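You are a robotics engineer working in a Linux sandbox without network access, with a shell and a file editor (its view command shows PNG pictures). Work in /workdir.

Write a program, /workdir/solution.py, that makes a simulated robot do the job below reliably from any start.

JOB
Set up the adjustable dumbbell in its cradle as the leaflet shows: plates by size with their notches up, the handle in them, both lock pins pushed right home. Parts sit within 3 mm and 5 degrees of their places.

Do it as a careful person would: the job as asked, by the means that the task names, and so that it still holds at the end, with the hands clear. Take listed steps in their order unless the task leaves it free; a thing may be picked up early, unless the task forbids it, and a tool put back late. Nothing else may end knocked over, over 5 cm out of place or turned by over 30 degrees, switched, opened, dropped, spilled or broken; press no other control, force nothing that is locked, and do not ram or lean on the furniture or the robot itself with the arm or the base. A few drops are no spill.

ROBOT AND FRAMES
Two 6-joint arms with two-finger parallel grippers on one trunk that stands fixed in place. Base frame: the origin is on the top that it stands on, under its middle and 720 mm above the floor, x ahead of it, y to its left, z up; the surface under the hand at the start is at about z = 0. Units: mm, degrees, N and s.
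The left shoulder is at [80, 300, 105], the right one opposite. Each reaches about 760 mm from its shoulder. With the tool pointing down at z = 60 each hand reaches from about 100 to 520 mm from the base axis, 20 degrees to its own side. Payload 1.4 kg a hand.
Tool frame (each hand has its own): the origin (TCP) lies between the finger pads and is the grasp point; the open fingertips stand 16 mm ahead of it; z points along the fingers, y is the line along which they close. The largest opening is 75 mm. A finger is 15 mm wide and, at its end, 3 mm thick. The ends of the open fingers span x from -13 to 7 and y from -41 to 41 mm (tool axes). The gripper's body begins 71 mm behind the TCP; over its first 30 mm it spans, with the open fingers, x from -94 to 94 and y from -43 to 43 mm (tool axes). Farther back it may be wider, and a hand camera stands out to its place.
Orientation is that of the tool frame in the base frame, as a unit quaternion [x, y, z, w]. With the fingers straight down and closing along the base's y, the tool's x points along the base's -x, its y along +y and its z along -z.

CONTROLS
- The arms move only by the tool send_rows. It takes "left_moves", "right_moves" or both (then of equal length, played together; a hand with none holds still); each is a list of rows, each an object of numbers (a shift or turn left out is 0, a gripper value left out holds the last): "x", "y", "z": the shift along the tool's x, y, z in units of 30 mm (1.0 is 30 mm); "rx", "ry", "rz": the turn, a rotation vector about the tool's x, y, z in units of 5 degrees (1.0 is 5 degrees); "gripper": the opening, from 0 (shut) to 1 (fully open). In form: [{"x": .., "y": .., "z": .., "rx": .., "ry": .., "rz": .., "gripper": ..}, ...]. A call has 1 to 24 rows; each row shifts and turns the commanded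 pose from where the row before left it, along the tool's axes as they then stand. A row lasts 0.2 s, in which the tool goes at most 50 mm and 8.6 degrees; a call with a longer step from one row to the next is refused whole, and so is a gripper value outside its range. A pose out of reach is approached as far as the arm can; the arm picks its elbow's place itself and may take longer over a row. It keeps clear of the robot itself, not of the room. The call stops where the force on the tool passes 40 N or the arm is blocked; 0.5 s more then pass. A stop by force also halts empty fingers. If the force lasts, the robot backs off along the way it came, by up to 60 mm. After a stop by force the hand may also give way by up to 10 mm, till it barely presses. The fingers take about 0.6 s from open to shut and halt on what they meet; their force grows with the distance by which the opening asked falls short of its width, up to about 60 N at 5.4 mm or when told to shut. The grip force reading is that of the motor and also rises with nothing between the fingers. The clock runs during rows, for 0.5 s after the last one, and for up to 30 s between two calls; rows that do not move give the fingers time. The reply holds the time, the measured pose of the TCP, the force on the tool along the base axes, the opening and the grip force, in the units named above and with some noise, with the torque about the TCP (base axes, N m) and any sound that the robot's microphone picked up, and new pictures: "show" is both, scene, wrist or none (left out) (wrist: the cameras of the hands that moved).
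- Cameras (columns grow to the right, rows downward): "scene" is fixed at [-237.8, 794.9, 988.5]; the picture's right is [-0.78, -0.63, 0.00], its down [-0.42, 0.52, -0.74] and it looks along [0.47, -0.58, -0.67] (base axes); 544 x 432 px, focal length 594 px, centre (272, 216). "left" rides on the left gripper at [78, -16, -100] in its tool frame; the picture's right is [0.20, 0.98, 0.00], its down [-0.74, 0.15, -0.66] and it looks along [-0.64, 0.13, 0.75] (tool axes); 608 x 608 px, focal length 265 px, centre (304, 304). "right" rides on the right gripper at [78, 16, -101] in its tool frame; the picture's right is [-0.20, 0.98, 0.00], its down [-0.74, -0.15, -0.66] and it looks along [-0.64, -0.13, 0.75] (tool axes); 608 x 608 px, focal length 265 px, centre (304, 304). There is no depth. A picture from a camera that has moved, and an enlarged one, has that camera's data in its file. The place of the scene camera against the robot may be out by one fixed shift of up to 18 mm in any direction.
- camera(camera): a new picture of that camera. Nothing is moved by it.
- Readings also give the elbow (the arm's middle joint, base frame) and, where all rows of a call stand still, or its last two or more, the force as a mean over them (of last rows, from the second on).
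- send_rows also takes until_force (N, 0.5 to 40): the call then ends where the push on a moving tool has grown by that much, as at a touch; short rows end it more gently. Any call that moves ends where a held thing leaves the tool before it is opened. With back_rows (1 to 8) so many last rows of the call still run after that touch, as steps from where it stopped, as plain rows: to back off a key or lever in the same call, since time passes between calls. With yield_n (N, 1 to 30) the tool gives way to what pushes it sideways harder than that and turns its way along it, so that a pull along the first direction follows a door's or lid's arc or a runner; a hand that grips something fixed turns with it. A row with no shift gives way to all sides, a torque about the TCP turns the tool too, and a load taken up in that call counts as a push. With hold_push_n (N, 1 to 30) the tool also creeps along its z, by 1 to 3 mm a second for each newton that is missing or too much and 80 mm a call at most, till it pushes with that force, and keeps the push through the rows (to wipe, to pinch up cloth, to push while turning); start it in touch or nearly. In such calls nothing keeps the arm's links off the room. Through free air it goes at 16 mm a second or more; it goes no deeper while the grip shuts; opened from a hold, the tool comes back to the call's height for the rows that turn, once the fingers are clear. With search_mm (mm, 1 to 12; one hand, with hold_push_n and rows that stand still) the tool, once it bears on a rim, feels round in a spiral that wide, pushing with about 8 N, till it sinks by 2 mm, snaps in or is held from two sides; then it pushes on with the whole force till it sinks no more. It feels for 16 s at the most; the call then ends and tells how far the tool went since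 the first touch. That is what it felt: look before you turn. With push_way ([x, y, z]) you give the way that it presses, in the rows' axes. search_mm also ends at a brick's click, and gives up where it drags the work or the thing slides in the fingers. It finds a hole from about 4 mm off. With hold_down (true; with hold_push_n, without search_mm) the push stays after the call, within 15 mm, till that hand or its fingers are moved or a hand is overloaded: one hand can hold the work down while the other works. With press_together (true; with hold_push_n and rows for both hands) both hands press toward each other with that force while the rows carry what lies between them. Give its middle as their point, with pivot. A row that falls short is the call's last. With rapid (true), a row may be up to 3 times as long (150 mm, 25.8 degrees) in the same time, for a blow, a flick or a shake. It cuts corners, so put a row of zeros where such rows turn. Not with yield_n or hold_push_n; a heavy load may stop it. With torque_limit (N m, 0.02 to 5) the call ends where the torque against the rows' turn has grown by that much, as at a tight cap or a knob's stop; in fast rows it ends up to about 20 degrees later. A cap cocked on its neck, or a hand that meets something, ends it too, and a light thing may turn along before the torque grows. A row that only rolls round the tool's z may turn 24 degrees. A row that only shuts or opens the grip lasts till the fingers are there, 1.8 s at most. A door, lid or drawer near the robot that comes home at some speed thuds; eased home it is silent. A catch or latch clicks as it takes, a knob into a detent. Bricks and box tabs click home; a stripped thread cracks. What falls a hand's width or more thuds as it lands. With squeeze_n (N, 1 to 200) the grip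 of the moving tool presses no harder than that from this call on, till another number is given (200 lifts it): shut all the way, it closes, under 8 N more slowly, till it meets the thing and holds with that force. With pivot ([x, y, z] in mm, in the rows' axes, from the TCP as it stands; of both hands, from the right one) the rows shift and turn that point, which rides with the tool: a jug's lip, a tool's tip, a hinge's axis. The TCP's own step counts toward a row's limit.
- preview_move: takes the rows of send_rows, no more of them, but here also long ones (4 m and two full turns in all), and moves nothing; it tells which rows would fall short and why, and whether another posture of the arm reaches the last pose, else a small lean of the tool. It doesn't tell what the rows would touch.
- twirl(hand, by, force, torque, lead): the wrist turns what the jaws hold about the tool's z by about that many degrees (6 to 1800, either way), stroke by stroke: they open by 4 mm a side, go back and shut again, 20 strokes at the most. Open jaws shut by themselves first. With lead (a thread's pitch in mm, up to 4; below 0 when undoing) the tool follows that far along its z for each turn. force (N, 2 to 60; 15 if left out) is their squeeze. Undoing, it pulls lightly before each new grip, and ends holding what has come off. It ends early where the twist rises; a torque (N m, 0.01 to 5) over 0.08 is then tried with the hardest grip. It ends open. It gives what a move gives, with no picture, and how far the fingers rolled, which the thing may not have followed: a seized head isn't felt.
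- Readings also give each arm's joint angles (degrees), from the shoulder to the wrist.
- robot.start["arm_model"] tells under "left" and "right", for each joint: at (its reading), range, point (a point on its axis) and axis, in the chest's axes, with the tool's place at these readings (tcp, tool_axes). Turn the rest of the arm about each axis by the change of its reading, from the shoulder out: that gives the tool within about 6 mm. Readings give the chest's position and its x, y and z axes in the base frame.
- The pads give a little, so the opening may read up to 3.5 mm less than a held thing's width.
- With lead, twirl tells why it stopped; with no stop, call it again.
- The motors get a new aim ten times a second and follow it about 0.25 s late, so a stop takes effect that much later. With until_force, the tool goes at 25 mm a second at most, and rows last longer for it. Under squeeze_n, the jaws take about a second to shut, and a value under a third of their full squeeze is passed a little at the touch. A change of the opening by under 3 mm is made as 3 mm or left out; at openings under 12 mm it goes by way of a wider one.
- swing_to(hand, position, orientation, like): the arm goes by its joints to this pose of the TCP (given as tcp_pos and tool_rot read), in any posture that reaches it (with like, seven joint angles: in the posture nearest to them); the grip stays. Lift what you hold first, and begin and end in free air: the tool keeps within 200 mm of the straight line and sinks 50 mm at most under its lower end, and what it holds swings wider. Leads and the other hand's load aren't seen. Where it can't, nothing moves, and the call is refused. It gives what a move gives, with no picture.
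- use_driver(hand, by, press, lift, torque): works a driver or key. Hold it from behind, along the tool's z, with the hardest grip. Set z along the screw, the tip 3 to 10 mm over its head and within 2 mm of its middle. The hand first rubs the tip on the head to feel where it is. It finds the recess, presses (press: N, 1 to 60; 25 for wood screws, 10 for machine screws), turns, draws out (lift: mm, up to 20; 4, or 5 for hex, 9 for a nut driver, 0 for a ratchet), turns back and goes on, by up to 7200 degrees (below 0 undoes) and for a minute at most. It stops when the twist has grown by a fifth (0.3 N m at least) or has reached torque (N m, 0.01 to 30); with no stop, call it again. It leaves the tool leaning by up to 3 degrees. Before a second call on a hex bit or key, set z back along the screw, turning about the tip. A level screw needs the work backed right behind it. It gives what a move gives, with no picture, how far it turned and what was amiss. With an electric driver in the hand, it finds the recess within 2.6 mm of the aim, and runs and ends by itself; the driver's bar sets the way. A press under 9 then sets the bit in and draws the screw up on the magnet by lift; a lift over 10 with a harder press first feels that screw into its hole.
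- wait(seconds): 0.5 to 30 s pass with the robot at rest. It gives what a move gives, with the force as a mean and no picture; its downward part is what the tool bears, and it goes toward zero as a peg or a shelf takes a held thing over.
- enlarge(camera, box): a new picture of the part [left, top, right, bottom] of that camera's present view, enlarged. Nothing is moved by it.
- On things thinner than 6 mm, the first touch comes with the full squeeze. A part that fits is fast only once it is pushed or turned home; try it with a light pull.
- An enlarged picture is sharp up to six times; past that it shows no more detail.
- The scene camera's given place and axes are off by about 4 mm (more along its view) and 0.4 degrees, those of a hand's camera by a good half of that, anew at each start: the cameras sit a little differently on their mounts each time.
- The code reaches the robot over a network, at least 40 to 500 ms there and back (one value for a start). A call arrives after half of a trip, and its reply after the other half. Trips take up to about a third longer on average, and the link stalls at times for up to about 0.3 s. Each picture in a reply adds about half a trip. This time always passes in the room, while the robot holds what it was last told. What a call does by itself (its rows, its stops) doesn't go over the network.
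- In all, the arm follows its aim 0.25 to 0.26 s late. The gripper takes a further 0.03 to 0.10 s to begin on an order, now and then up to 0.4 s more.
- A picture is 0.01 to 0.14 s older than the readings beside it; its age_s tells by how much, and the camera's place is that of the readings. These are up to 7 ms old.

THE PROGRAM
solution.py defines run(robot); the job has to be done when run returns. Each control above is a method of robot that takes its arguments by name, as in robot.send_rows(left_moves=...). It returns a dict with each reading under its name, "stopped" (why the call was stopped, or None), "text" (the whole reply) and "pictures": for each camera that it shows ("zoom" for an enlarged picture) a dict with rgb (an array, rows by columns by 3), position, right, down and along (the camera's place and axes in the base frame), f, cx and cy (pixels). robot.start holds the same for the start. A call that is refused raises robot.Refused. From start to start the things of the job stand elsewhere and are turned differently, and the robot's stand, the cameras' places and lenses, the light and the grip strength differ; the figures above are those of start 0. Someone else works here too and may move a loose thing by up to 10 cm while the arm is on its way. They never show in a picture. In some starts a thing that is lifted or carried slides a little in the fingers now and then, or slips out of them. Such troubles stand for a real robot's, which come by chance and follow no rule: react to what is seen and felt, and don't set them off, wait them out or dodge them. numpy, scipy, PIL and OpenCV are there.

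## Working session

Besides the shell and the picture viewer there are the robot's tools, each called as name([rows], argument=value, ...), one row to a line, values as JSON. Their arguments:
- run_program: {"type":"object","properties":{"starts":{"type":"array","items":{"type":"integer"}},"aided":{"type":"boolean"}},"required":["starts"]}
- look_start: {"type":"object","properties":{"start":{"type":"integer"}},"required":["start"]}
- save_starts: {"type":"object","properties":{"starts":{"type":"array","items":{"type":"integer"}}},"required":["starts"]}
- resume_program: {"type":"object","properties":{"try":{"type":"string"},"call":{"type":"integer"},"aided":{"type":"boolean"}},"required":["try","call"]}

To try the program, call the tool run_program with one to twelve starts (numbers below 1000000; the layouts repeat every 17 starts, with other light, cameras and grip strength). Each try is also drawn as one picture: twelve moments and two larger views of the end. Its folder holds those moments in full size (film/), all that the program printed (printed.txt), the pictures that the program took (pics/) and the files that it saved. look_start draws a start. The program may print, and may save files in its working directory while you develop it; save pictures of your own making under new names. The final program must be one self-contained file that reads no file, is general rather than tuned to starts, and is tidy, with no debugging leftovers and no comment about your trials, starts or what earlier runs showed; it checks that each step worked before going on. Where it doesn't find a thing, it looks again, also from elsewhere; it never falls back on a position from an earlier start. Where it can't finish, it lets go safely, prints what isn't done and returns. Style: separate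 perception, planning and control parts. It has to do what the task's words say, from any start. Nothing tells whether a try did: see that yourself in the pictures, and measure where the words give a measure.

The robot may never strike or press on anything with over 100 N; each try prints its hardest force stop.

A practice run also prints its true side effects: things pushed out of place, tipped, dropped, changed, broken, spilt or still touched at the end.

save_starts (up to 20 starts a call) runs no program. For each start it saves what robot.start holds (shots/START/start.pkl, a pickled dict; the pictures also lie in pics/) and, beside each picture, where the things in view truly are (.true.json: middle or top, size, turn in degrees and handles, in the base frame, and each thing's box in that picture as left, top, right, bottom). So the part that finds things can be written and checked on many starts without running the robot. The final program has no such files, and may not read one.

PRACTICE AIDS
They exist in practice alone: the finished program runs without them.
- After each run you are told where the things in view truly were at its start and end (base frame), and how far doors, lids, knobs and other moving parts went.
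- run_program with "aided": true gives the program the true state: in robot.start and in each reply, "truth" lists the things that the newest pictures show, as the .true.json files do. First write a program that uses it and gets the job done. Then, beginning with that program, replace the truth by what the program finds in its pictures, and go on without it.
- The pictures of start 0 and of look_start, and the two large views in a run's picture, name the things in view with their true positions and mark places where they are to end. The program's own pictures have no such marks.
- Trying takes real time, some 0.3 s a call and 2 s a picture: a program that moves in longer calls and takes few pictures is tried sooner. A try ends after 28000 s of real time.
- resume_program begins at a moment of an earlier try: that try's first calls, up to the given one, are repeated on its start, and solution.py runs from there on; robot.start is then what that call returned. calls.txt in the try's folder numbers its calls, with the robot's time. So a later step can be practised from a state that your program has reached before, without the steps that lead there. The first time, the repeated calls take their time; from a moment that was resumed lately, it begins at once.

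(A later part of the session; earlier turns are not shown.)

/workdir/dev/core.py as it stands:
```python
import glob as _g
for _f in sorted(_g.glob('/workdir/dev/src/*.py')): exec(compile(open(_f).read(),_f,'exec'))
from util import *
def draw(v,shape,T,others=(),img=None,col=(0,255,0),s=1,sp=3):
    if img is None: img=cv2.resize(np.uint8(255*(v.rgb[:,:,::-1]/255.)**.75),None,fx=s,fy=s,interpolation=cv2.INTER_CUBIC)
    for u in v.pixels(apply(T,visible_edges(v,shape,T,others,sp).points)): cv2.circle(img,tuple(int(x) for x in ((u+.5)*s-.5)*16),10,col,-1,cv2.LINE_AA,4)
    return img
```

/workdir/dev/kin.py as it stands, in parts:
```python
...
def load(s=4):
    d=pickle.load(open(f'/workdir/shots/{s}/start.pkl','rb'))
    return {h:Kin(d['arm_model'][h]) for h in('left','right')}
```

run_program(starts=[311,312,313,314,315,316,317,318], aided=true)

```text
start 311: the program ran to its end; ended at 83 s after 41 calls; force stops 0; side effects: none; picture: runs/027_start311/film.png
truly, at the start (base frame, mm): large weight plate middle [455.0, 312.0, 57.0], turned -90.0 degrees; large weight plate middle [455.0, 198.0, 57.0], turned -90.0 degrees; medium weight plate middle [455.0, 350.0, 51.0], turned -90.0 degrees; medium weight plate middle [455.0, 236.0, 51.0], turned -90.0 degrees; small weight plate middle [455.0, 160.0, 45.0], turned -90.0 degrees; small weight plate middle [455.0, 274.0, 45.0], turned -90.0 degrees; lock pin middle [230.0, 268.0, 12.0], turned -1.0 degrees; large weight plate middle [455.0, -390.0, 57.0], turned -90.0 degrees; large weight plate middle [455.0, -276.0, 57.0], turned -90.0 degrees; medium weight plate middle [455.0, -238.0, 51.0], turned -90.0 degrees; medium weight plate middle [455.0, -352.0, 51.0], turned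 -90.0 degrees; small weight plate middle [455.0, -200.0, 45.0], turned -90.0 degrees; small weight plate middle [455.0, -314.0, 45.0], turned -90.0 degrees; lock pin middle [230.0, -308.0, 12.0], turned -179.0 degrees; dumbbell handle middle [175.0, -45.0, 40.0], turned -105.0 degrees; steel handle weight middle [230.0, 495.0, 50.0], turned -90.0 degrees
truly, at the end (base frame, mm): large weight plate middle [455.0, 312.0, 57.0], turned -90.0 degrees; large weight plate middle [455.0, 198.0, 57.0], turned -90.0 degrees; medium weight plate middle [455.0, 350.0, 51.0], turned -90.0 degrees; medium weight plate middle [455.0, 236.0, 51.0], turned -90.0 degrees; small weight plate middle [489.0, 112.0, 17.0], turned 104.0 degrees; small weight plate middle [455.0, 274.0, 45.0], turned -90.0 degrees; lock pin middle [230.0, 268.0, 12.0], turned -1.0 degrees; large weight plate middle [455.0, -390.0, 57.0], turned -90.0 degrees; large weight plate middle [455.0, -276.0, 57.0], turned -90.0 degrees; medium weight plate middle [455.0, -238.0, 51.0], turned -90.0 degrees; medium weight plate middle [455.0, -352.0, 51.0], turned -90.0 degrees; small weight plate middle [455.0, -200.0, 45.0], turned -90.0 degrees; small weight plate middle [455.0, -314.0, 45.0], turned -90.0 degrees; lock pin middle [230.0, -308.0, 12.0], turned -179.0 degrees; dumbbell handle middle [175.0, -45.0, 40.0], turned -105.0 degrees; dumbbell leaflet middle [629.0, -60.0, 133.0], turned -89.0 degrees
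Trouble: the red plate was dropped on purpose.
Trouble: there is no way to take the red plate and put it down.
Trouble: there is no way to take the red plate and put it down.
Trouble: there is no way to take the red plate and put it down.
Trouble: there is no way to take the red plate and put it down.
Trouble: there is no way to take the red plate and put it down.
Trouble: there is no way to take the red plate and put it down.
Trouble: there is no way to take the red plate and put it down.
Not done: seat a red plate in slot 6 of the left end; seat a red plate in slot 5 of the left end; seat a red plate in slot 6 of the right end; seat a red plate in slot 5 of the right end; seat a blue plate in slot 4 of the left end; seat a blue plate in slot 3 of the left end; seat a blue plate in slot 4 of the right end; seat a blue plate in slot 3 of the right end; seat a black plate in slot 2 of the left end; seat a black plate in slot 1 of the left end; seat a black plate in slot 2 of the right end; seat a black plate in slot 1 of the right end; lay the handle in the plates; push the left lock pin home; push the right lock pin home.

start 312: the program ran to its end; ended at 84 s after 41 calls; force stops 0; side effects: none; picture: runs/027_start312/film.png
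truly, at the start (base frame, mm): large weight plate middle [455.0, 312.0, 57.0], turned -90.0 degrees; large weight plate middle [455.0, 198.0, 57.0], turned -90.0 degrees; medium weight plate middle [455.0, 350.0, 51.0], turned -90.0 degrees; medium weight plate middle [455.0, 236.0, 51.0], turned -90.0 degrees; small weight plate middle [455.0, 160.0, 45.0], turned -90.0 degrees; small weight plate middle [455.0, 274.0, 45.0], turned -90.0 degrees; lock pin middle [230.0, 268.0, 12.0], turned -1.0 degrees; large weight plate middle [455.0, -390.0, 57.0], turned -90.0 degrees; large weight plate middle [455.0, -276.0, 57.0], turned -90.0 degrees; medium weight plate middle [455.0, -238.0, 51.0], turned -90.0 degrees; medium weight plate middle [455.0, -352.0, 51.0], turned -90.0 degrees; small weight plate middle [455.0, -200.0, 45.0], turned -90.0 degrees; small weight plate middle [455.0, -314.0, 45.0], turned -90.0 degrees; lock pin middle [230.0, -308.0, 12.0], turned -179.0 degrees; dumbbell handle middle [224.0, -39.0, 40.0], turned 78.0 degrees; white rope cord middle [417.0, 565.0, 3.0]
truly, at the end (base frame, mm): large weight plate middle [455.0, 312.0, 57.0], turned -90.0 degrees; large weight plate middle [455.0, 203.0, 57.0], turned -90.0 degrees; medium weight plate middle [455.0, 350.0, 51.0], turned -90.0 degrees; medium weight plate middle [455.0, 236.0, 51.0], turned -90.0 degrees; small weight plate middle [516.0, 177.0, 38.0], turned -74.0 degrees; small weight plate middle [455.0, 274.0, 45.0], turned -90.0 degrees; lock pin middle [230.0, 268.0, 12.0], turned -1.0 degrees; large weight plate middle [455.0, -390.0, 57.0], turned -90.0 degrees; large weight plate middle [455.0, -276.0, 57.0], turned -90.0 degrees; medium weight plate middle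 [455.0, -238.0, 51.0], turned -90.0 degrees; medium weight plate middle [455.0, -352.0, 51.0], turned -90.0 degrees; small weight plate middle [455.0, -200.0, 45.0], turned -90.0 degrees; small weight plate middle [455.0, -314.0, 45.0], turned -90.0 degrees; lock pin middle [230.0, -308.0, 12.0], turned -179.0 degrees; dumbbell handle middle [224.0, -39.0, 40.0], turned 78.0 degrees; dumbbell leaflet middle [639.0, -26.0, 133.0], turned -92.0 degrees
Trouble: the red plate was dropped on purpose.
Trouble: there is no way to take the red plate and put it down.
Trouble: there is no way to take the red plate and put it down.
Trouble: there is no way to take the red plate and put it down.
Trouble: there is no way to take the red plate and put it down.
Trouble: there is no way to take the red plate and put it down.
Trouble: there is no way to take the red plate and put it down.
Trouble: there is no way to take the red plate and put it down.
Not done: seat a red plate in slot 6 of the left end; seat a red plate in slot 5 of the left end; seat a red plate in slot 6 of the right end; seat a red plate in slot 5 of the right end; seat a blue plate in slot 4 of the left end; seat a blue plate in slot 3 of the left end; seat a blue plate in slot 4 of the right end; seat a blue plate in slot 3 of the right end; seat a black plate in slot 2 of the left end; seat a black plate in slot 1 of the left end; seat a black plate in slot 2 of the right end; seat a black plate in slot 1 of the right end; lay the handle in the plates; push the left lock pin home; push the right lock pin home.

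start 313: the program ran to its end; ended at 101 s after 42 calls; force stops 0; side effects: none; picture: runs/027_start313/film.png
truly, at the start (base frame, mm): large weight plate middle [455.0, 312.0, 57.0], turned -90.0 degrees; large weight plate middle [455.0, 198.0, 57.0], turned -90.0 degrees; medium weight plate middle [455.0, 350.0, 51.0], turned -90.0 degrees; medium weight plate middle [455.0, 236.0, 51.0], turned -90.0 degrees; small weight plate middle [455.0, 160.0, 45.0], turned -90.0 degrees; small weight plate middle [455.0, 274.0, 45.0], turned -90.0 degrees; lock pin middle [230.0, 268.0, 12.0], turned -1.0 degrees; large weight plate middle [455.0, -390.0, 57.0], turned -90.0 degrees; large weight plate middle [455.0, -276.0, 57.0], turned -90.0 degrees; medium weight plate middle [455.0, -238.0, 51.0], turned -90.0 degrees; medium weight plate middle [455.0, -352.0, 51.0], turned -90.0 degrees; small weight plate middle [455.0, -200.0, 45.0], turned -90.0 degrees; small weight plate middle [455.0, -314.0, 45.0], turned -90.0 degrees; lock pin middle [230.0, -308.0, 12.0], turned -179.0 degrees; dumbbell handle middle [215.0, -26.0, 40.0], turned -92.0 degrees; steel handle weight middle [230.0, 495.0, 50.0], turned -90.0 degrees
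truly, at the end (base frame, mm): large weight plate middle [455.0, 312.0, 57.0], turned -90.0 degrees; large weight plate middle [455.0, 200.0, 57.0], turned -90.0 degrees; medium weight plate middle [455.0, 350.0, 51.0], turned -90.0 degrees; medium weight plate middle [455.0, 236.0, 51.0], turned -90.0 degrees; small weight plate middle [458.0, 176.0, 55.0], turned -90.0 degrees; small weight plate middle [455.0, 274.0, 45.0], turned -90.0 degrees; lock pin middle [230.0, 268.0, 12.0], turned -1.0 degrees; large weight plate middle [455.0, -390.0, 57.0], turned -90.0 degrees; large weight plate middle [455.0, -276.0, 57.0], turned -90.0 degrees; medium weight plate middle [455.0, -238.0, 51.0], turned -90.0 degrees; medium weight plate middle [455.0, -352.0, 51.0], turned -90.0 degrees; small weight plate middle [455.0, -200.0, 45.0], turned -90.0 degrees; small weight plate middle [455.0, -314.0, 45.0], turned -90.0 degrees; lock pin middle [230.0, -308.0, 12.0], turned -179.0 degrees; dumbbell handle middle [215.0, -26.0, 40.0], turned -92.0 degrees; dumbbell leaflet middle [629.0, 3.0, 133.0], turned -91.0 degrees
Trouble: the red plate was dropped on purpose.
Trouble: there is no way to take the red plate and put it down.
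Trouble: there is no way to take the red plate and put it down.
Trouble: there is no way to take the red plate and put it down.
Trouble: there is no way to take the red plate and put it down.
Trouble: there is no way to take the red plate and put it down.
Trouble: there is no way to take the red plate and put it down.
Trouble: there is no way to take the red plate and put it down.
Not done: seat a red plate in slot 6 of the left end; seat a red plate in slot 5 of the left end; seat a red plate in slot 6 of the right end; seat a red plate in slot 5 of the right end; seat a blue plate in slot 4 of the left end; seat a blue plate in slot 3 of the left end; seat a blue plate in slot 4 of the right end; seat a blue plate in slot 3 of the right end; seat a black plate in slot 2 of the left end; seat a black plate in slot 1 of the left end; seat a black plate in slot 2 of the right end; seat a black plate in slot 1 of the right end; lay the handle in the plates; push the left lock pin home; push the right lock pin home.

start 314: the program ran to its end; ended at 176 s after 73 calls; force stops 1, the hardest at 50 N; side effects: none; picture: runs/027_start314/film.png
truly, at the start (base frame, mm): large weight plate middle [455.0, 312.0, 57.0], turned -90.0 degrees; large weight plate middle [455.0, 198.0, 57.0], turned -90.0 degrees; medium weight plate middle [455.0, 350.0, 51.0], turned -90.0 degrees; medium weight plate middle [455.0, 236.0, 51.0], turned -90.0 degrees; small weight plate middle [455.0, 160.0, 45.0], turned -90.0 degrees; small weight plate middle [455.0, 274.0, 45.0], turned -90.0 degrees; lock pin middle [230.0, 268.0, 12.0], turned -1.0 degrees; large weight plate middle [455.0, -390.0, 57.0], turned -90.0 degrees; large weight plate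 middle [455.0, -276.0, 57.0], turned -90.0 degrees; medium weight plate middle [455.0, -238.0, 51.0], turned -90.0 degrees; medium weight plate middle [455.0, -352.0, 51.0], turned -90.0 degrees; small weight plate middle [455.0, -200.0, 45.0], turned -90.0 degrees; small weight plate middle [455.0, -314.0, 45.0], turned -90.0 degrees; lock pin middle [230.0, -308.0, 12.0], turned -179.0 degrees; dumbbell handle middle [217.0, 23.0, 40.0], turned -79.0 degrees; steel handle weight middle [230.0, 495.0, 50.0], turned -90.0 degrees
truly, at the end (base frame, mm): large weight plate middle [455.0, 312.0, 57.0], turned -90.0 degrees; large weight plate middle [455.0, 198.0, 57.0], turned -90.0 degrees; medium weight plate middle [455.0, 350.0, 51.0], turned -90.0 degrees; medium weight plate middle [455.0, 236.0, 51.0], turned -90.0 degrees; small weight plate middle [158.0, 218.0, 40.0], turned -104.0 degrees; small weight plate middle [455.0, 274.0, 45.0], turned -90.0 degrees; lock pin middle [230.0, 268.0, 12.0], turned -1.0 degrees; large weight plate middle [455.0, -390.0, 57.0], turned -90.0 degrees; large weight plate middle [455.0, -276.0, 57.0], turned -90.0 degrees; medium weight plate middle [455.0, -238.0, 51.0], turned -90.0 degrees; medium weight plate middle [455.0, -352.0, 51.0], turned -90.0 degrees; small weight plate middle [455.0, -200.0, 45.0], turned -90.0 degrees; small weight plate middle [455.0, -314.0, 45.0], turned -90.0 degrees; lock pin middle [230.0, -308.0, 12.0], turned -179.0 degrees; dumbbell handle middle [217.0, 23.0, 40.0], turned -79.0 degrees; dumbbell leaflet middle [621.0, -37.0, 133.0], turned -92.0 degrees
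Trouble: the red plate was dropped on purpose.
Trouble: the left arm did not get there (out of reach).
Trouble: the left arm did not get there (stopped in row 21 (left hand): the force on the tool passed its limit at 50 N (the readings are from after the stop) (forearm on the other arm); the commanded pose is now the measured one).
Trouble: the left arm did not get there (stopped in row 3 (left hand): the arm was blocked (forearm on the other arm); the commanded pose is now the measured one).
Trouble: the left arm did not get there (out of reach).
Trouble: the left arm did not get there (out of reach).
Trouble: the left arm did not get there (out of reach).
Trouble: the left arm did not get there (out of reach).
Trouble: the left arm did not get there (out of reach).
Trouble: the left arm did not get there (out of reach).
Trouble: the left arm did not get there (out of reach).
Trouble: the left arm did not get there (out of reach).
Trouble: the left arm did not get there (out of reach).
Trouble: the left arm did not get there (out of reach).
Trouble: the left arm did not get there (out of reach).
Trouble: the left arm did not get there (out of reach).
Not done: seat a red plate in slot 6 of the left end; seat a red plate in slot 5 of the left end; seat a red plate in slot 6 of the right end; seat a red plate in slot 5 of the right end; seat a blue plate in slot 4 of the left end; seat a blue plate in slot 3 of the left end; seat a blue plate in slot 4 of the right end; seat a blue plate in slot 3 of the right end; seat a black plate in slot 2 of the left end; seat a black plate in slot 1 of the left end; seat a black plate in slot 2 of the right end; seat a black plate in slot 1 of the right end; lay the handle in the plates; push the left lock pin home; push the right lock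 pin home.

start 315: the program ran to its end; ended at 89 s after 41 calls; force stops 0; side effects: none; picture: runs/027_start315/film.png
truly, at the start (base frame, mm): large weight plate middle [455.0, 312.0, 57.0], turned -90.0 degrees; large weight plate middle [455.0, 198.0, 57.0], turned -90.0 degrees; medium weight plate middle [455.0, 350.0, 51.0], turned -90.0 degrees; medium weight plate middle [455.0, 236.0, 51.0], turned -90.0 degrees; small weight plate middle [455.0, 160.0, 45.0], turned -90.0 degrees; small weight plate middle [455.0, 274.0, 45.0], turned -90.0 degrees; lock pin middle [230.0, 268.0, 12.0], turned -1.0 degrees; large weight plate middle [455.0, -390.0, 57.0], turned -90.0 degrees; large weight plate middle [455.0, -276.0, 57.0], turned -90.0 degrees; medium weight plate middle [455.0, -238.0, 51.0], turned -90.0 degrees; medium weight plate middle [455.0, -352.0, 51.0], turned -90.0 degrees; small weight plate middle [455.0, -200.0, 45.0], turned -90.0 degrees; small weight plate middle [455.0, -314.0, 45.0], turned -90.0 degrees; lock pin middle [230.0, -308.0, 12.0], turned -179.0 degrees; dumbbell handle middle [210.0, 0.0, 40.0], turned -111.0 degrees; steel handle weight middle [230.0, 495.0, 50.0], turned -90.0 degrees
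truly, at the end (base frame, mm): large weight plate middle [455.0, 312.0, 57.0], turned -90.0 degrees; large weight plate middle [455.0, 198.0, 57.0], turned -90.0 degrees; medium weight plate middle [455.0, 350.0, 51.0], turned -90.0 degrees; medium weight plate middle [455.0, 236.0, 51.0], turned -90.0 degrees; small weight plate middle [672.0, 205.0, 40.0], turned -89.0 degrees; small weight plate middle [455.0, 274.0, 45.0], turned -90.0 degrees; lock pin middle [230.0, 268.0, 12.0], turned -1.0 degrees; large weight plate middle [455.0, -390.0, 57.0], turned -90.0 degrees; large weight plate middle [455.0, -276.0, 57.0], turned -90.0 degrees; medium weight plate middle [455.0, -238.0, 51.0], turned -90.0 degrees; medium weight plate middle [455.0, -352.0, 51.0], turned -90.0 degrees; small weight plate middle [455.0, -200.0, 45.0], turned -90.0 degrees; small weight plate middle [455.0, -314.0, 45.0], turned -90.0 degrees; lock pin middle [230.0, -308.0, 12.0], turned -179.0 degrees; dumbbell handle middle [210.0, 0.0, 40.0], turned -111.0 degrees; dumbbell leaflet middle [629.0, -63.0, 133.0], turned -89.0 degrees
Trouble: the red plate was dropped on purpose.
Trouble: there is no way to take the red plate and put it down.
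Trouble: there is no way to take the red plate and put it down.
Trouble: there is no way to take the red plate and put it down.
Trouble: there is no way to take the red plate and put it down.
Trouble: there is no way to take the red plate and put it down.
Trouble: there is no way to take the red plate and put it down.
Trouble: there is no way to take the red plate and put it down.
Not done: seat a red plate in slot 6 of the left end; seat a red plate in slot 5 of the left end; seat a red plate in slot 6 of the right end; seat a red plate in slot 5 of the right end; seat a blue plate in slot 4 of the left end; seat a blue plate in slot 3 of the left end; seat a blue plate in slot 4 of the right end; seat a blue plate in slot 3 of the right end; seat a black plate in slot 2 of the left end; seat a black plate in slot 1 of the left end; seat a black plate in slot 2 of the right end; seat a black plate in slot 1 of the right end; lay the handle in the plates; push the left lock pin home; push the right lock pin home.

start 316: the program ran to its end; ended at 100 s after 41 calls; force stops 0; side effects: none; picture: runs/027_start316/film.png
truly, at the start (base frame, mm): large weight plate middle [455.0, 312.0, 57.0], turned -90.0 degrees; large weight plate middle [455.0, 198.0, 57.0], turned -90.0 degrees; medium weight plate middle [455.0, 350.0, 51.0], turned -90.0 degrees; medium weight plate middle [455.0, 236.0, 51.0], turned -90.0 degrees; small weight plate middle [455.0, 160.0, 45.0], turned -90.0 degrees; small weight plate middle [455.0, 274.0, 45.0], turned -90.0 degrees; lock pin middle [230.0, 268.0, 12.0], turned -1.0 degrees; large weight plate middle [455.0, -390.0, 57.0], turned -90.0 degrees; large weight plate middle [455.0, -276.0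, 57.0], turned -90.0 degrees; medium weight plate middle [455.0, -238.0, 51.0], turned -90.0 degrees; medium weight plate middle [455.0, -352.0, 51.0], turned -90.0 degrees; small weight plate middle [455.0, -200.0, 45.0], turned -90.0 degrees; small weight plate middle [455.0, -314.0, 45.0], turned -90.0 degrees; lock pin middle [230.0, -308.0, 12.0], turned -179.0 degrees; dumbbell handle middle [196.0, -13.0, 40.0], turned 105.0 degrees; steel handle weight middle [230.0, 495.0, 50.0], turned -90.0 degrees
truly, at the end (base frame, mm): large weight plate middle [455.0, 312.0, 57.0], turned -90.0 degrees; large weight plate middle [455.0, 198.0, 57.0], turned -90.0 degrees; medium weight plate middle [455.0, 350.0, 51.0], turned -90.0 degrees; medium weight plate middle [455.0, 236.0, 51.0], turned -90.0 degrees; small weight plate middle [487.0, 67.0, 5.0], turned -108.0 degrees; small weight plate middle [455.0, 274.0, 45.0], turned -90.0 degrees; lock pin middle [230.0, 268.0, 12.0], turned -1.0 degrees; large weight plate middle [455.0, -390.0, 57.0], turned -90.0 degrees; large weight plate middle [455.0, -276.0, 57.0], turned -90.0 degrees; medium weight plate middle [455.0, -238.0, 51.0], turned -90.0 degrees; medium weight plate middle [455.0, -352.0, 51.0], turned -90.0 degrees; small weight plate middle [455.0, -200.0, 45.0], turned -90.0 degrees; small weight plate middle [455.0, -314.0, 45.0], turned -90.0 degrees; lock pin middle [230.0, -308.0, 12.0], turned -179.0 degrees; dumbbell handle middle [196.0, -13.0, 40.0], turned 105.0 degrees; dumbbell leaflet middle [629.0, -38.0, 133.0], turned -89.0 degrees
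Trouble: the red plate was dropped on purpose.
Trouble: there is no way to take the red plate and put it down.
Trouble: there is no way to take the red plate and put it down.
Trouble: there is no way to take the red plate and put it down.
Trouble: there is no way to take the red plate and put it down.
Trouble: there is no way to take the red plate and put it down.
Trouble: there is no way to take the red plate and put it down.
Trouble: there is no way to take the red plate and put it down.
Not done: seat a red plate in slot 6 of the left end; seat a red plate in slot 5 of the left end; seat a red plate in slot 6 of the right end; seat a red plate in slot 5 of the right end; seat a blue plate in slot 4 of the left end; seat a blue plate in slot 3 of the left end; seat a blue plate in slot 4 of the right end; seat a blue plate in slot 3 of the right end; seat a black plate in slot 2 of the left end; seat a black plate in slot 1 of the left end; seat a black plate in slot 2 of the right end; seat a black plate in slot 1 of the right end; lay the handle in the plates; push the left lock pin home; push the right lock pin home.

start 317: the program ran to its end; ended at 124 s after 50 calls; force stops 0; side effects: none; picture: runs/027_start317/film.png
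truly, at the start (base frame, mm): large weight plate middle [455.0, 212.0, 57.0], turned -90.0 degrees; large weight plate middle [455.0, 98.0, 57.0], turned -90.0 degrees; medium weight plate middle [455.0, 250.0, 51.0], turned -90.0 degrees; medium weight plate middle [455.0, 136.0, 51.0], turned -90.0 degrees; small weight plate middle [455.0, 60.0, 45.0], turned -90.0 degrees; small weight plate middle [455.0, 174.0, 45.0], turned -90.0 degrees; lock pin middle [230.0, 168.0, 12.0], turned -1.0 degrees; large weight plate middle [455.0, -490.0, 57.0], turned -90.0 degrees; large weight plate middle [455.0, -376.0, 57.0], turned -90.0 degrees; medium weight plate middle [455.0, -338.0, 51.0], turned -90.0 degrees; medium weight plate middle [455.0, -452.0, 51.0], turned -90.0 degrees; small weight plate middle [455.0, -300.0, 45.0], turned -90.0 degrees; small weight plate middle [455.0, -414.0, 45.0], turned -90.0 degrees; lock pin middle [230.0, -408.0, 12.0], turned -179.0 degrees; dumbbell handle middle [140.0, -50.0, 40.0], turned 96.0 degrees; white rope cord middle [417.0, 465.0, 3.0]
truly, at the end (base frame, mm): large weight plate middle [455.0, 212.0, 57.0], turned -90.0 degrees; large weight plate middle [455.0, 98.0, 57.0], turned -90.0 degrees; medium weight plate middle [455.0, 250.0, 51.0], turned -90.0 degrees; medium weight plate middle [455.0, 136.0, 51.0], turned -90.0 degrees; small weight plate middle [498.0, -10.0, 5.0], turned 50.0 degrees; small weight plate middle [455.0, 174.0, 45.0], turned -90.0 degrees; lock pin middle [230.0, 168.0, 12.0], turned -1.0 degrees; large weight plate middle [455.0, -490.0, 57.0], turned -90.0 degrees; large weight plate middle [455.0, -376.0, 57.0], turned -90.0 degrees; medium weight plate middle [455.0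, -338.0, 51.0], turned -90.0 degrees; medium weight plate middle [455.0, -452.0, 51.0], turned -90.0 degrees; small weight plate middle [455.0, -300.0, 45.0], turned -90.0 degrees; small weight plate middle [455.0, -414.0, 45.0], turned -90.0 degrees; lock pin middle [230.0, -408.0, 12.0], turned -179.0 degrees; dumbbell handle middle [140.0, -50.0, 40.0], turned 96.0 degrees; dumbbell leaflet middle [642.0, -140.0, 133.0], turned -93.0 degrees
Trouble: the red plate was dropped on purpose.
Trouble: the left arm did not get there (out of reach).
Trouble: there is no way to take the red plate and put it down.
Trouble: there is no way to take the red plate and put it down.
Trouble: there is no way to take the red plate and put it down.
Trouble: there is no way to take the red plate and put it down.
Trouble: there is no way to take the red plate and put it down.
Trouble: there is no way to take the red plate and put it down.
Not done: seat a red plate in slot 6 of the left end; seat a red plate in slot 5 of the left end; seat a red plate in slot 6 of the right end; seat a red plate in slot 5 of the right end; seat a blue plate in slot 4 of the left end; seat a blue plate in slot 3 of the left end; seat a blue plate in slot 4 of the right end; seat a blue plate in slot 3 of the right end; seat a black plate in slot 2 of the left end; seat a black plate in slot 1 of the left end; seat a black plate in slot 2 of the right end; seat a black plate in slot 1 of the right end; lay the handle in the plates; push the left lock pin home; push the right lock pin home.

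start 318: the program ran to its end; ended at 586 s after 343 calls; force stops 0; side effects: none; picture: runs/027_start318/film.png
truly, at the start (base frame, mm): large weight plate middle [455.0, 312.0, 57.0], turned -90.0 degrees; large weight plate middle [455.0, 198.0, 57.0], turned -90.0 degrees; medium weight plate middle [455.0, 350.0, 51.0], turned -90.0 degrees; medium weight plate middle [455.0, 236.0, 51.0], turned -90.0 degrees; small weight plate middle [455.0, 160.0, 45.0], turned -90.0 degrees; small weight plate middle [455.0, 274.0, 45.0], turned -90.0 degrees; lock pin middle [230.0, 268.0, 12.0], turned -1.0 degrees; large weight plate middle [455.0, -390.0, 57.0], turned -90.0 degrees; large weight plate middle [455.0, -276.0, 57.0], turned -90.0 degrees; medium weight plate middle [455.0, -238.0, 51.0], turned -90.0 degrees; medium weight plate middle [455.0, -352.0, 51.0], turned -90.0 degrees; small weight plate middle [455.0, -200.0, 45.0], turned -90.0 degrees; small weight plate middle [455.0, -314.0, 45.0], turned -90.0 degrees; lock pin middle [230.0, -308.0, 12.0], turned -179.0 degrees; dumbbell handle middle [163.0, -16.0, 40.0], turned -95.0 degrees; steel handle weight middle [230.0, 495.0, 50.0], turned -90.0 degrees
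truly, at the end (base frame, mm): large weight plate middle [455.0, 312.0, 57.0], turned -90.0 degrees; large weight plate middle [455.0, 198.0, 57.0], turned -90.0 degrees; medium weight plate middle [350.0, 92.0, 62.0], turned -90.0 degrees; medium weight plate middle [350.0, 105.0, 62.0], turned -90.0 degrees; small weight plate middle [349.0, 133.0, 62.0], turned 90.0 degrees; small weight plate middle [350.0, 119.0, 62.0], turned -90.0 degrees; lock pin middle [230.0, 268.0, 12.0], turned -1.0 degrees; large weight plate middle [455.0, -390.0, 57.0], turned -91.0 degrees; large weight plate middle [455.0, -273.0, 57.0], turned -90.0 degrees; medium weight plate middle [351.0, -145.0, 62.0], turned -90.0 degrees; medium weight plate middle [519.0, -337.0, 18.0], turned 0.0 degrees; small weight plate middle [350.0, -173.0, 62.0], turned 90.0 degrees; small weight plate middle [349.0, -159.0, 62.0], turned -90.0 degrees; lock pin middle [230.0, -309.0, 12.0], turned 179.0 degrees; dumbbell handle middle [163.0, -16.0, 40.0], turned -95.0 degrees; steel handle weight middle [230.0, 495.0, 50.0], turned -90.0 degrees
Trouble: the red plate was dropped on purpose.
Trouble: the red plate was dropped on purpose.
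Trouble: the red plate is not where it was.
Trouble: the right arm did not get there (out of reach).
Trouble: the blue plate was dropped on purpose.
Trouble: the blue plate was dropped on purpose.
Trouble: there is no way to take the blue plate and put it down.
Trouble: there is no way to take the blue plate and put it down.
Trouble: there is no way to take the blue plate and put it down.
Trouble: there is no way to take the blue plate and put it down.
Trouble: there is no way to take the blue plate and put it down.
Trouble: there is no way to take the blue plate and put it down.
Trouble: there is no way to take the blue plate and put it down.
Not done: seat a blue plate in slot 3 of the right end; seat a black plate in slot 2 of the left end; seat a black plate in slot 1 of the left end; seat a black plate in slot 2 of the right end; seat a black plate in slot 1 of the right end; lay the handle in the plates; push the left lock pin home; push the right lock pin home.
```

```bash
cd /workdir && ls runs/027_start311/film runs/027_start311/pics | head -70; for s in 311 312 313 314 315 316 317 318; do grep -E "DROP|stray|plan " runs/027_start$s/log.txt | cut -c1-230 | sed "s/^/$s /"; done; python3 - <<'P'
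import json,glob
f=sorted(glob.glob('/workdir/shots/*/pics/*scene*.true.json'))[:1] or sorted(glob.glob('/workdir/shots/*/*scene*.true.json'))[:1]
d=json.load(open(f[0]));d=d if isinstance(d,list) else d.get('things',d)
for t in d:
    if 'plate' not in t['name']: print(t)
P
```

```text
runs/027_start311/film:
00_0s.png
01_7s.png
02_17s.png
03_22s.png
04_30s.png
05_40s.png
06_54s.png
07_59s.png
08_65s.png
09_70s.png
10_83s.png
11_83s.png

runs/027_start311/pics:
000_left.json
000_left.png
000_right.json
000_right.png
000_scene.json
000_scene.png
003_left.json
003_left.png
006_left.json
006_left.png
008_left.json
008_left.png
011_left.json
011_left.png
013_left.json
013_left.png
017_right.json
017_right.png
020_right.json
020_right.png
022_right.json
022_right.png
025_right.json
025_right.png
027_right.json
027_right.png
030_left.json
030_left.png
033_left.json
033_left.png
035_left.json
035_left.png
044_left.json
044_left.png
047_left.json
047_left.png
049_left.json
049_left.png
052_left.json
052_left.png
311 DROP 31 [118. 186. 148.   3. -22.  -1.]
311  stray 39 red plate 3 (array([ 140.9,  133. ,   17.1,    5.8, -142.7,  106.8]), 'normal', array([-0.07,  0.28, -0.96]), 'up', array([ 0.02, -0.96, -0.28]), 'true-est [-1.9 -1.  -0.1] y104.0 t107')
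312 DROP 31 [ 97. 178. 111.  -2. -12.  -1.]
312  stray 39 red plate 3 (array([165.8, 197.9,  37.9, -33.8,  84. ,  -8.6]), 'normal', array([-0.25,  0.85, -0.46]), 'up', array([ 0.96,  0.28, -0.01]), 'true-est [ 0.2 -0.9  0.1] y-74.0 t90')
313 DROP 31 [ 99. 182.  80.   1.  -0.  -0.]
313  stray 40 red plate 3 (array([109.5, 197.2,  56.1, -25.7,   9.9,  -1.3]), 'normal', array([-0.02,  0.9 , -0.43]), 'up', array([0.17, 0.43, 0.89]), 'true-est [-1.5 -1.2 -1.1] y-90.0 t26')
314 DROP 31 [106. 177. 144.  -4.   6.  -1.]
314  stray 39 red plate 3 None
314  stray 41 red plate 4 None
314  stray 43 red plate 5 None
314  stray 45 red plate 5 None
314  stray 53 red plate 3 None
314  stray 55 red plate 4 None
314  stray 57 red plate 5 None
314  stray 59 red plate 5 None
315 DROP 31 [112. 177. 129.   0.  -7.  -0.]
315  stray 39 red plate 3 (array([ 325.9,  224.7,   41.2,    5. , -175.4,    0.5]), 'normal', array([-0.06,  1.  , -0.  ]), 'up', array([-0.08, -0.01, -1.  ]), 'true-est [-3.9  0.3 -1.2] y-89.0 t0')
315  stray 39 blue plate 3 (array([110.2, 382.1,  46.4,   4.7,  -0.4,   0.7]), 'normal', array([-0.01,  1.  ,  0.08]), 'up', array([-0.01, -0.08,  1.  ]), 'true-est [ -5.2 -12.1   4.6] y-90.0 t0')
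316 DROP 31 [105. 182. 136.   2. -19.  -1.]
316  stray 39 red plate 3 (array([ 138.4,   87.1,    6.3,  -30.8, -110.2,  106.9]), 'normal', array([-0.01,  0.03, -1.  ]), 'up', array([-0.54, -0.84, -0.02]), 'true-est [-1.4 -0.1 -1.3] y-108.0 t90')
317 DROP 31 [105. 186. 156.  -0.  -5.  -1.]
317  stray 40 red plate 3 None
317  stray 48 red plate 3 (array([149.1, 107.6,   5.4, -83.4,  40.2, -39.3]), 'normal', array([-0.01,  0.  , -1.  ]), 'up', array([ 0.78,  0.63, -0.  ]), 'true-est [-1.1  2.4 -0.4] y50.0 t90')
318 DROP 31 [111. 177. 112.   2.   5.  -0.]
318  stray 39 red plate 3 (array([ -4.3, 260.8,   6.5,  70.9, -64.1, -62.5]), 'normal', array([0.01, 0.03, 1.  ]), 'up', array([-0.99, -0.13,  0.01]), 'true-est [-0.7  0.2 -1.5] y43.0 t90')
318  plan 4 grasp [ 26.  13.  17.  94. -94.  49.] 28.0 tool [-18. 233.  20. -10. 145.   1.] rest [-10. 265.  40.   0.   0.  25.]
318 DROP 111 [ 111. -183.  122.   -1.   -2.    1.]
318  stray 119 red plate 3 (array([ 159.9, -126.3,    5.8,   68.2,  -69. ,  -69.3]), 'normal', array([0.01, 0.01, 1.  ]), 'up', array([-1.  ,  0.  ,  0.01]), 'true-est [-0.9  1.3 -0.8] y-167.0 t90')
318  plan 1 grasp [-26.  13.  13.  84. -84.  59.] 28.0 tool [ 147. -100.   19.    0.  161.   -1.] rest [ -10. -265.    5.   69.  -69.  -69.]
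318  plan 4 grasp [-26. -13.  17. -94. -94. -49.] 28.0 tool [ -25. -288.   18.    0.  145.    0.] rest [ -10. -265.   40.    0.    0.  -25.]
318  stray 150 red plate 3 (array([ -47.5, -321.9,    6.3,  -69. ,  -67.8,   66.1]), 'normal', array([-0.01,  0.03, -1.  ]), 'up', array([-1.  ,  0.05,  0.01]), 'true-est [-1.5 -0.1 -1.3] y-171.0 t90')
318  plan 5 grasp [ 26. -13.  17. -94. -94. -49.] 28.0 tool [ -63. -296.   20.    4.  145.    1.] rest [ -10. -265.   40.    0.    0.  -25.]
318  plan 3 grasp [-26. -13.  13. -84. -84. -59.] 28.0 tool [ -62. -346.   16.    5.  160.   -1.] rest [ -10. -265.    5.  -69.  -69.   69.]
318  plan 4 grasp [-26. -13.  17. -94. -94. -49.] 28.0 tool [ -25. -292.   18.    0.  145.    0.] rest [ -10. -265.   40.    0.    0.  -25.]
318 DROP 270 [106. 377. 112.  -1. -15.  -1.]
318  stray 278 blue plate 3 (array([126.9, 369.6,  49.2,  -0.5,   1.8,   0.3]), 'normal', array([-0.  ,  1.  , -0.01]), 'up', array([0.03, 0.01, 1.  ]), 'true-est [-0.9  0.4  1.8] y-91.0 t0')
318 DROP 333 [  98. -332.  131.    0.   -9.   -0.]
318  stray 341 blue plate 3 (array([ 169.1, -316.4,   18.1,   36. ,  126.6,  120.3]), 'normal', array([0.27, 0.01, 0.96]), 'up', array([ 0.29,  0.95, -0.09]), 'true-est [-0.1 -0.6 -0.1] y0.0 t95')
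{'name': 'lock pin', 'centre': [230.0, 268.0, 12.0], 'size': [24.0, 24.0, 118.0], 'yaw': -1.0, 'tilt': 90, 'foot_top_z': [0.0, 24.0], 'box': [233, 320, 277, 364]}
{'name': 'lock pin', 'centre': [230.0, -308.0, 12.0], 'size': [24.0, 24.0, 118.0], 'yaw': -179.0, 'tilt': 90, 'foot_top_z': [0.0, 24.0], 'box': [392, 179, 420, 207]}
{'name': 'dumbbell handle', 'centre': [182.0, -49.0, 40.0], 'size': [324.0, 80.0, 80.0], 'yaw': -88.0, 'tilt': 0, 'foot_top_z': [0.0, 80.0], 'box': [322, 210, 405, 301]}
{'name': 'steel handle weight', 'centre': [230.0, 495.0, 50.0], 'size': [12.0, 12.0, 90.0], 'yaw': -90.0, 'tilt': 0, 'foot_top_z': [5.0, 95.0], 'box': [165, 394, 177, 423]}
```

View /workdir/runs/027_start315/film.png

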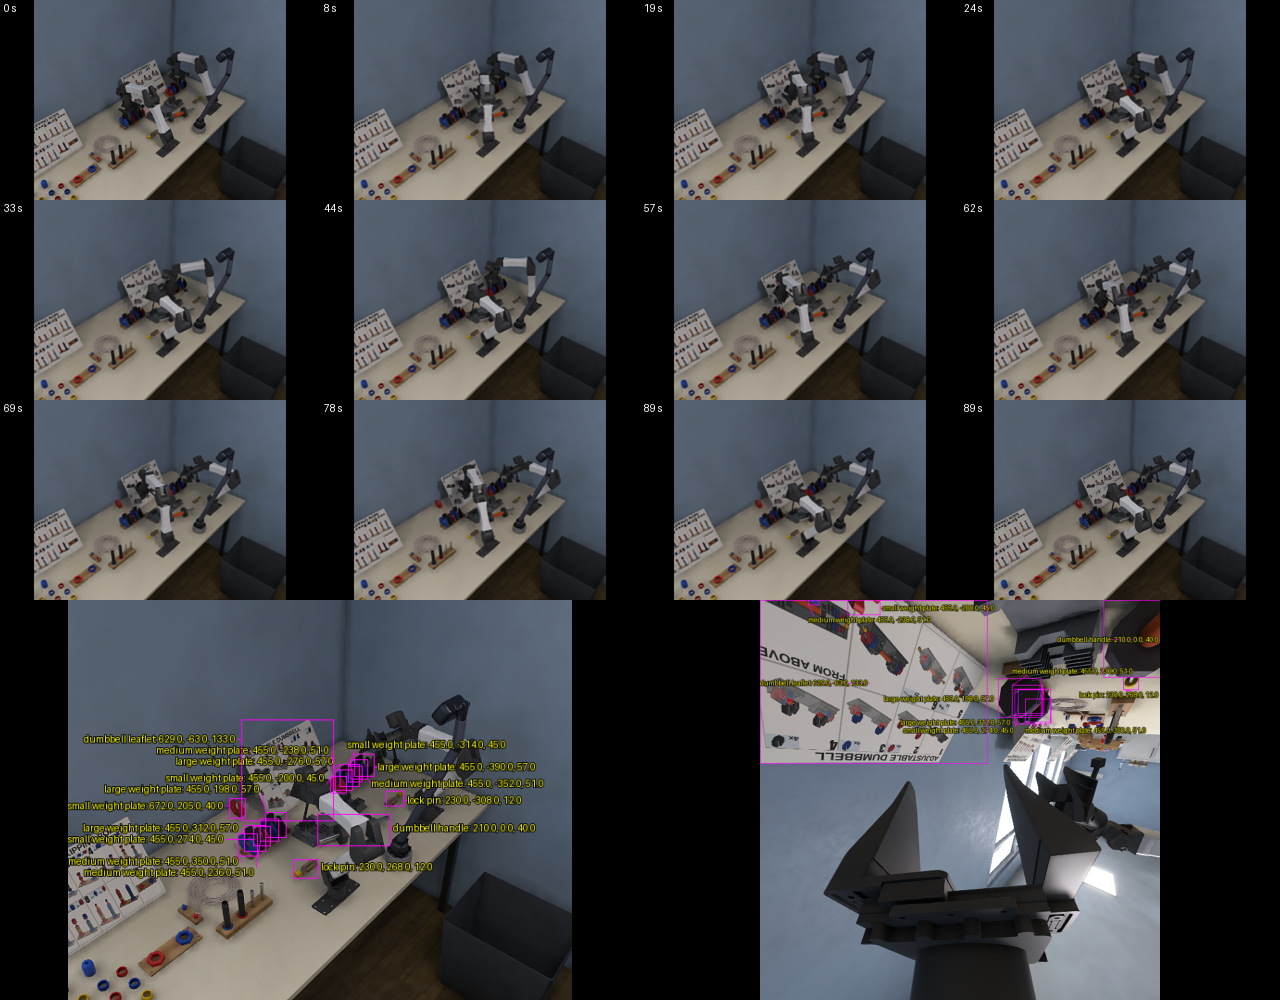

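```bash
cd /workdir && cat dev/t_plan.py; python3 - <<'P'
import pickle
calls,st=pickle.load(open('/workdir/runs/027_start315/calls.pkl','rb'))
seen=set()
for c in calls:
    for t in c[3].get('truth') or []:
        if 'plate' not in t['name'] and t['name'] not in seen: seen.add(t['name']);print(t)
P
awk '$2>=39' runs/027_start314/log.txt | grep -E "go |TROUBLE" | cut -c1-250 | head -30
```

```text
from show import *
import time
def mkwork(run,n):
    calls,st=pickle.load(open(f'../runs/{run}/calls.pkl','rb'));key,d=state_at(run,n+1)
    w=object.__new__(Workplace);w.arms={};w.hold=None;w.lost=[];w.busy=set()
    for e,x in d['arms'].items():
        a=object.__new__(Arm);a.sign=e;a.side=SIDE_NAMES[e];a.chain=Chain(st['arm_model'][a.side],pose(st['chest position'],np.transpose(st['chest axes'])))
        a.calibration=c=Calibration(a.chain,x[2]);c.state,c.cov,c.nominal_mount,c.cradle=x[:4];w.arms[e]=a;a.width=75
        a.q=a.solve(hand_pose((-20,e*170,230),-60*e,55,20))
    K={k.name:k for k in [HANDLE,PIN,*PLATES.values()]}
    w.cradle=Shape(d['pieces']);w.holders=[(RACK_CELL,T) for T in d['holders']];w.loose=[]
    for nm,T,s,l in d['loose']:
        t=Thing(K[nm],T);t.strayed=s;(w.lost if l else w.loose).append(t)
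    return w
def desc(f,g):
    k=f.other_grasps.index(g)
    return ('face',list(product((27, 19), (10, -15, 35), (0, 180), range(45, 360, 45)))[k]) if k<84 else ('prong',list(product((35, 20, 0, 55, 72, 88, -20), (1, -1), (0,1), (1, -1)))[k-84])
if __name__=='__main__':
    for run,n,T in(('022_start114',39,from_twist([112.1,116.2,5,-29.6,-109.9,107.1])),('022_start113',50,from_twist([106.4,207.3,62,-17,0,0]))):
        w=mkwork(run,n);t=[t for t in w.loose if t.strayed][0];t.pose=T;f=PlateFitting(w,'red',1,5);a=w.arms[1];t0=time.time()
        print([(x.kind.colour,x.pose[:3,3].round()) for x in w.loose])
        R=[(w.room(a,t,g,t.pose),desc(f,g)) for g in f.other_grasps];print(time.time()-t0)
        for r in sorted(R,reverse=True)[:8]: print('  ',round(r[0],1),r[1])
        t0=time.time()
        try: g,rest=w.plan_regrasp(a,t,f.other_grasps,f.rests());print(desc(f,g),to_twist(rest).round(),time.time()-t0)
        except Trouble as e: print(e,time.time()-t0)
    g=f.other_grasps[84];print('tool z in plate',g.pose[:3,2],'tool x',g.pose[:3,0],'tip',apply(g.pose,[0,0,16]))
{'name': 'lock pin', 'centre': [230.0, 268.0, 12.0], 'size': [24.0, 24.0, 118.0], 'yaw': -1.0, 'tilt': 90, 'foot_top_z': [0.0, 24.0]}
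{'name': 'dumbbell handle', 'centre': [210.0, 0.0, 40.0], 'size': [324.0, 80.0, 80.0], 'yaw': -111.0, 'tilt': 0, 'foot_top_z': [0.0, 80.0]}
{'name': 'steel handle weight', 'centre': [230.0, 495.0, 50.0], 'size': [12.0, 12.0, 90.0], 'yaw': -90.0, 'tilt': 0, 'foot_top_z': [5.0, 95.0]}
{'name': 'dumbbell leaflet', 'centre': [629.0, -63.0, 133.0], 'size': [420.0, 193.0, 265.0], 'yaw': -89.0, 'tilt': 0, 'foot_top_z': [0.0, 265.0]}
  go 40 l [154. 177. 190.] err [-0.6 -0.   3.4 -0.4 -1.6 -0. ] F [-1.2  0.4 -1.3] w 74.9 
  go 42 l [-10. 177. 175.] err [-1.2  0.  -1.  -0.2 -0.3  0.3] F [ 0.1 -1.2 -0.1] w 74.9 
  go 44 l [ 99. 329. 180.] err [-0.1  0.4 -0.1  0.1 -0.3  0.2] F [-1.7  0.1 -2. ] w 74.9 
  go 47 l [ 99.  25. 180.] err [ 17.4 -12.9   7.5   6.5 -10.9 -35.6] F [-0.8  0.7 -0.3] w 74.9 STOPPED out of reach q [ 41.  52.  16.  84. 108.  21.]
TROUBLE 47 the left arm did not get there (out of reach)
  go 48 l [ 79. 177. 180.] err [ 1.   0.4 -5.   1.1  0.6 -0.6] F [ 1.9 -1.1  1.3] w 74.9 
  go 50 l [100. 232. 180.] err [ 0.8 -0.3  0.5  0.5 -0.1  0. ] F [ 1.2 -1.2  0.6] w 74.9 
  go 52 l [100. 123. 180.] err [-1.8  1.5 -1.8 -2.6 -5.  -2.2] F [ 1.1 -0.7  0.7] w 74.9 
  go 54 l [154. 177. 190.] err [ 0.8 -0.2  2.6 -0.6 -1.7 -0.4] F [-2.2  0.5 -0.8] w 74.9 
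  go 56 l [-10. 177. 175.] err [-1.7  1.  -1.6  0.1  0.   0.1] F [ 1.6 -0.5  0.5] w 74.9 
  go 58 l [ 99. 329. 180.] err [ 2.7 -0.3  3.5  0.1 -0.5  0.3] F [-1.6 -0.2 -1.9] w 74.9 
  go 60 l [ 99.  25. 180.] err [-12.  -58.8 -81.3  56.3 -32.5 -26.1] F [ 0.4 -0.9  0.1] w 74.9 STOPPED stopped in row 21 (left hand): the force on the tool passed its limit at 50 N (the readings are from after the stop) (forearm on the other arm); th
TROUBLE 60 the left arm did not get there (stopped in row 21 (left hand): the force on the tool passed its limit at 50 N (the readings are from after the stop) (forearm on the other arm); the commanded pose is now the measured one)
  go 61 l [ 87. -34. 221.] err [   1.4    0.4 -119.4   -1.4   -0.7    0.4] F [-0.3 -0.5  1.5] w 74.9 STOPPED stopped in row 3 (left hand): the arm was blocked (forearm on the other arm); the commanded pose is now the measured one q [ 60.  63.  36.  7
TROUBLE 61 the left arm did not get there (stopped in row 3 (left hand): the arm was blocked (forearm on the other arm); the commanded pose is now the measured one)
  go 62 l [ 89. -33. 222.] err [  -0.6    0.4 -117.9    0.1    0.    -0. ] F [-0.6  1.7 -0.6] w 74.9 STOPPED out of reach q [ 61.  63.  36.  72. 167.  35.]
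TROUBLE 62 the left arm did not get there (out of reach)
  go 63 l [ 88. -33. 222.] err [   0.1   -0.1 -117.9    0.     0.     0. ] F [-0.4  1.4  0.7] w 74.9 STOPPED out of reach q [ 61.  63.  35.  72. 167.  35.]
TROUBLE 63 the left arm did not get there (out of reach)
  go 64 l [ 88. -33. 222.] err [   0.     0.  -117.9    0.     0.     0. ] F [ 0.   1.7 -0.2] w 74.9 STOPPED out of reach q [ 61.  63.  35.  72. 167.  35.]
TROUBLE 64 the left arm did not get there (out of reach)
  go 65 l [ 88. -33. 222.] err [   0.     0.  -117.9    0.     0.     0. ] F [-0.5  1.6 -0.8] w 74.9 STOPPED out of reach q [ 61.  63.  35.  72. 167.  35.]
TROUBLE 65 the left arm did not get there (out of reach)
  go 66 l [ 88. -33. 222.] err [   0.     0.  -117.9    0.     0.     0. ] F [-0.7  1.1 -0.1] w 74.9 STOPPED out of reach q [ 61.  63.  35.  72. 167.  35.]
TROUBLE 66 the left arm did not get there (out of reach)
  go 67 l [ 88. -33. 222.] err [   0.    -0.  -117.8    0.     0.     0. ] F [-1.2  2.3  0.1] w 74.9 STOPPED out of reach q [ 61.  63.  35.  72. 167.  35.]
TROUBLE 67 the left arm did not get there (out of reach)
  go 68 l [ 88. -33. 222.] err [   0.1    0.  -117.8    0.     0.     0. ] F [-0.5  0.6 -0.2] w 74.9 STOPPED out of reach q [ 61.  63.  35.  72. 167.  35.]
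TROUBLE 68 the left arm did not get there (out of reach)
  go 69 l [ 88. -33. 222.] err [   0.    -0.1 -117.8   -0.    -0.    -0. ] F [-0.9  0.8 -0.2] w 74.9 STOPPED out of reach q [ 61.  63.  35.  72. 167.  35.]
```

```bash
cd /workdir/dev && cat show.py | head -50; grep -A14 "== lay the handle" ../runs/026_start302/log.txt | cut -c1-120; ls ../runs/026_start302/pics | grep png | sed -n '150,190p' | tr '\n' ' '
```

```text
"""show.py run cols scale crop call..."""
from core import *
import re,os
KIND={k.colour:k for k in[HANDLE,PIN,*PLATES.values()]}
def getview(run,n):
    tr=pickle.load(open(f'../runs/{run}/trace.pkl','rb'));fs=[f for f in sorted(glob.glob(f'../runs/{run}/pics/*.png'),key=lambda f:int(os.path.basename(f).split('_')[0])) if re.search(r'(left|right|zoom).*png',f)]
    fs=fs[len(fs)-len(tr['views']):];k=[v[0] for v in tr['views']].index(n);_,side,(P,w,M),fits=tr['views'][k]
    v=View(loadpic(fs[k]));v.pose=P;v.add_hand(inv(M),w);v.fits=fits;v.file=fs[k];v.doubt=spread(.7,.15);v.mount=M;v.width=w;return v
if __name__=='__main__':
    run=sys.argv[1];cols=int(sys.argv[2]);s=float(sys.argv[3]);crop=eval(sys.argv[4]);ims=[]
    for n in sys.argv[5:]:
        v=getview(run,int(n));im=cv2.resize(np.uint8(255*(v.rgb[:,:,::-1]/255.)**.7),None,fx=s,fy=s,interpolation=cv2.INTER_CUBIC)
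        if v.fits:
            c,T,_=max(v.fits,key=lambda f:f[2]);draw(v,KIND[c].shape,inv(v.pose)@T,img=im,s=s)
        im=im[int(crop[1]*s):int(crop[3]*s),int(crop[0]*s):int(crop[2]*s)].copy();cv2.putText(im,n,(4,16),0,.55,(0,255,255));ims.append(im)
    ims+=[ims[0]*0]*(-len(ims)%cols);cv2.imwrite('/tmp/a.png',np.vstack([np.hstack(ims[k:k+cols]) for k in range(0,len(ims),cols)]))
_TR={}
def truth_at(run,n):
    if run not in _TR: _TR[run]=pickle.load(open(f'../runs/{run}/calls.pkl','rb'))[0]
    t=[c for c in _TR[run] if c[0]==n][0][3]['truth'];return t['things'] if isinstance(t,dict) else t
def state_at(run,n):
    st=pickle.load(open(f'../runs/{run}/trace.pkl','rb'))['states'];k=max(k for k in st if k<n);return st[k][0],pickle.loads(st[k][1])
def resized(v,s):
    p=dict(rgb=cv2.resize(v.rgb,None,fx=s,fy=s,interpolation=cv2.INTER_AREA),position=v.reported[:3,3],right=v.reported[:3,0],down=v.reported[:3,1],along=v.reported[:3,2]);s=p['rgb'].shape[0]/v.rgb.shape[0]
    p.update(f=v.f*s,cx=(v.centre[0]+.5)*s,cy=(v.centre[1]+.5)*s);w=View(p);w.pose,w.doubt,w.fits=v.pose,v.doubt,v.fits;w.add_hand(inv(v.mount),v.width);return w
== lay the handle in the plates call 296 t None real 639
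  go 297 r [-132.  -73.  166.] err [-1.9 -0.6  2.   0.3  0.  -0.3] F [0.3 0.6 0.4] w 75.0 
  orient 298 r 0.59 1727 
  sight 298 orange 0.64 315 [-167.4   -9.    39.5    0.5    0.1  -17.5] true-est [-0.6 -1.   0.5] y-107.0 t0
 found handle [[-167.0, -9.0, 39.0, 1.0, 0.0, -18.0]]
  go 299 r [-168.   -9.  142.] err [ 0.3  0.6  1.9  0.2 -0.3  0.1] F [0.7 0.2 1.3] w 60.1 
  orient 300 r 0.60 1400 
  sight 300 orange 0.65 334 [-166.2   -8.8   38.2    0.8   -0.2  -16.6] true-est [-1.8 -1.2  1.8] y-107.0 t0
  go 301 r [-167.   -9.   91.] err [-1.2 -0.2 -1.5 -0.1  0.2  0.2] F [ 0.   0.5 -0.2] w 60.1 
  orient 302 r 0.53 858 
  sight 302 orange 0.63 290 [-165.4   -8.6   37.9    0.9   -0.1  -16.4] true-est [-2.6 -1.4  2.1] y-107.0 t0
  go 303 r [-166.   -9.   41.] err [ 0.9  0.1 -0.6 -0.1 -0.5 -0.2] F [0.  0.2 0.9] w 60.1 
  grip 304 0 26.9 
  go 305 r [-166.   -9.  171.] err [ 1.2  2.1  1.2  0.8  0.2 -0.1] F [ 0.1 -1.3 -6.7] w 26.9 
  orient 306 r 0.55 680 
391_left.png 393_left.png 395_left.png 398_left.png 403_left.png 405_left.png 407_left.png 409_left.png 411_left.png 413_left.png 415_left.png 417_left.png 419_left.png 422_left.png 424_left.png 430_left.png 434_left.png 439_left.png 441_right.png 443_right.png 445_right.png 447_right.png 452_right.png 454_right.png 456_right.png 458_right.png 461_right.png 463_right.png 465_right.png 467_right.png 469_right.png 475_right.png 479_right.png 484_right.png 
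```

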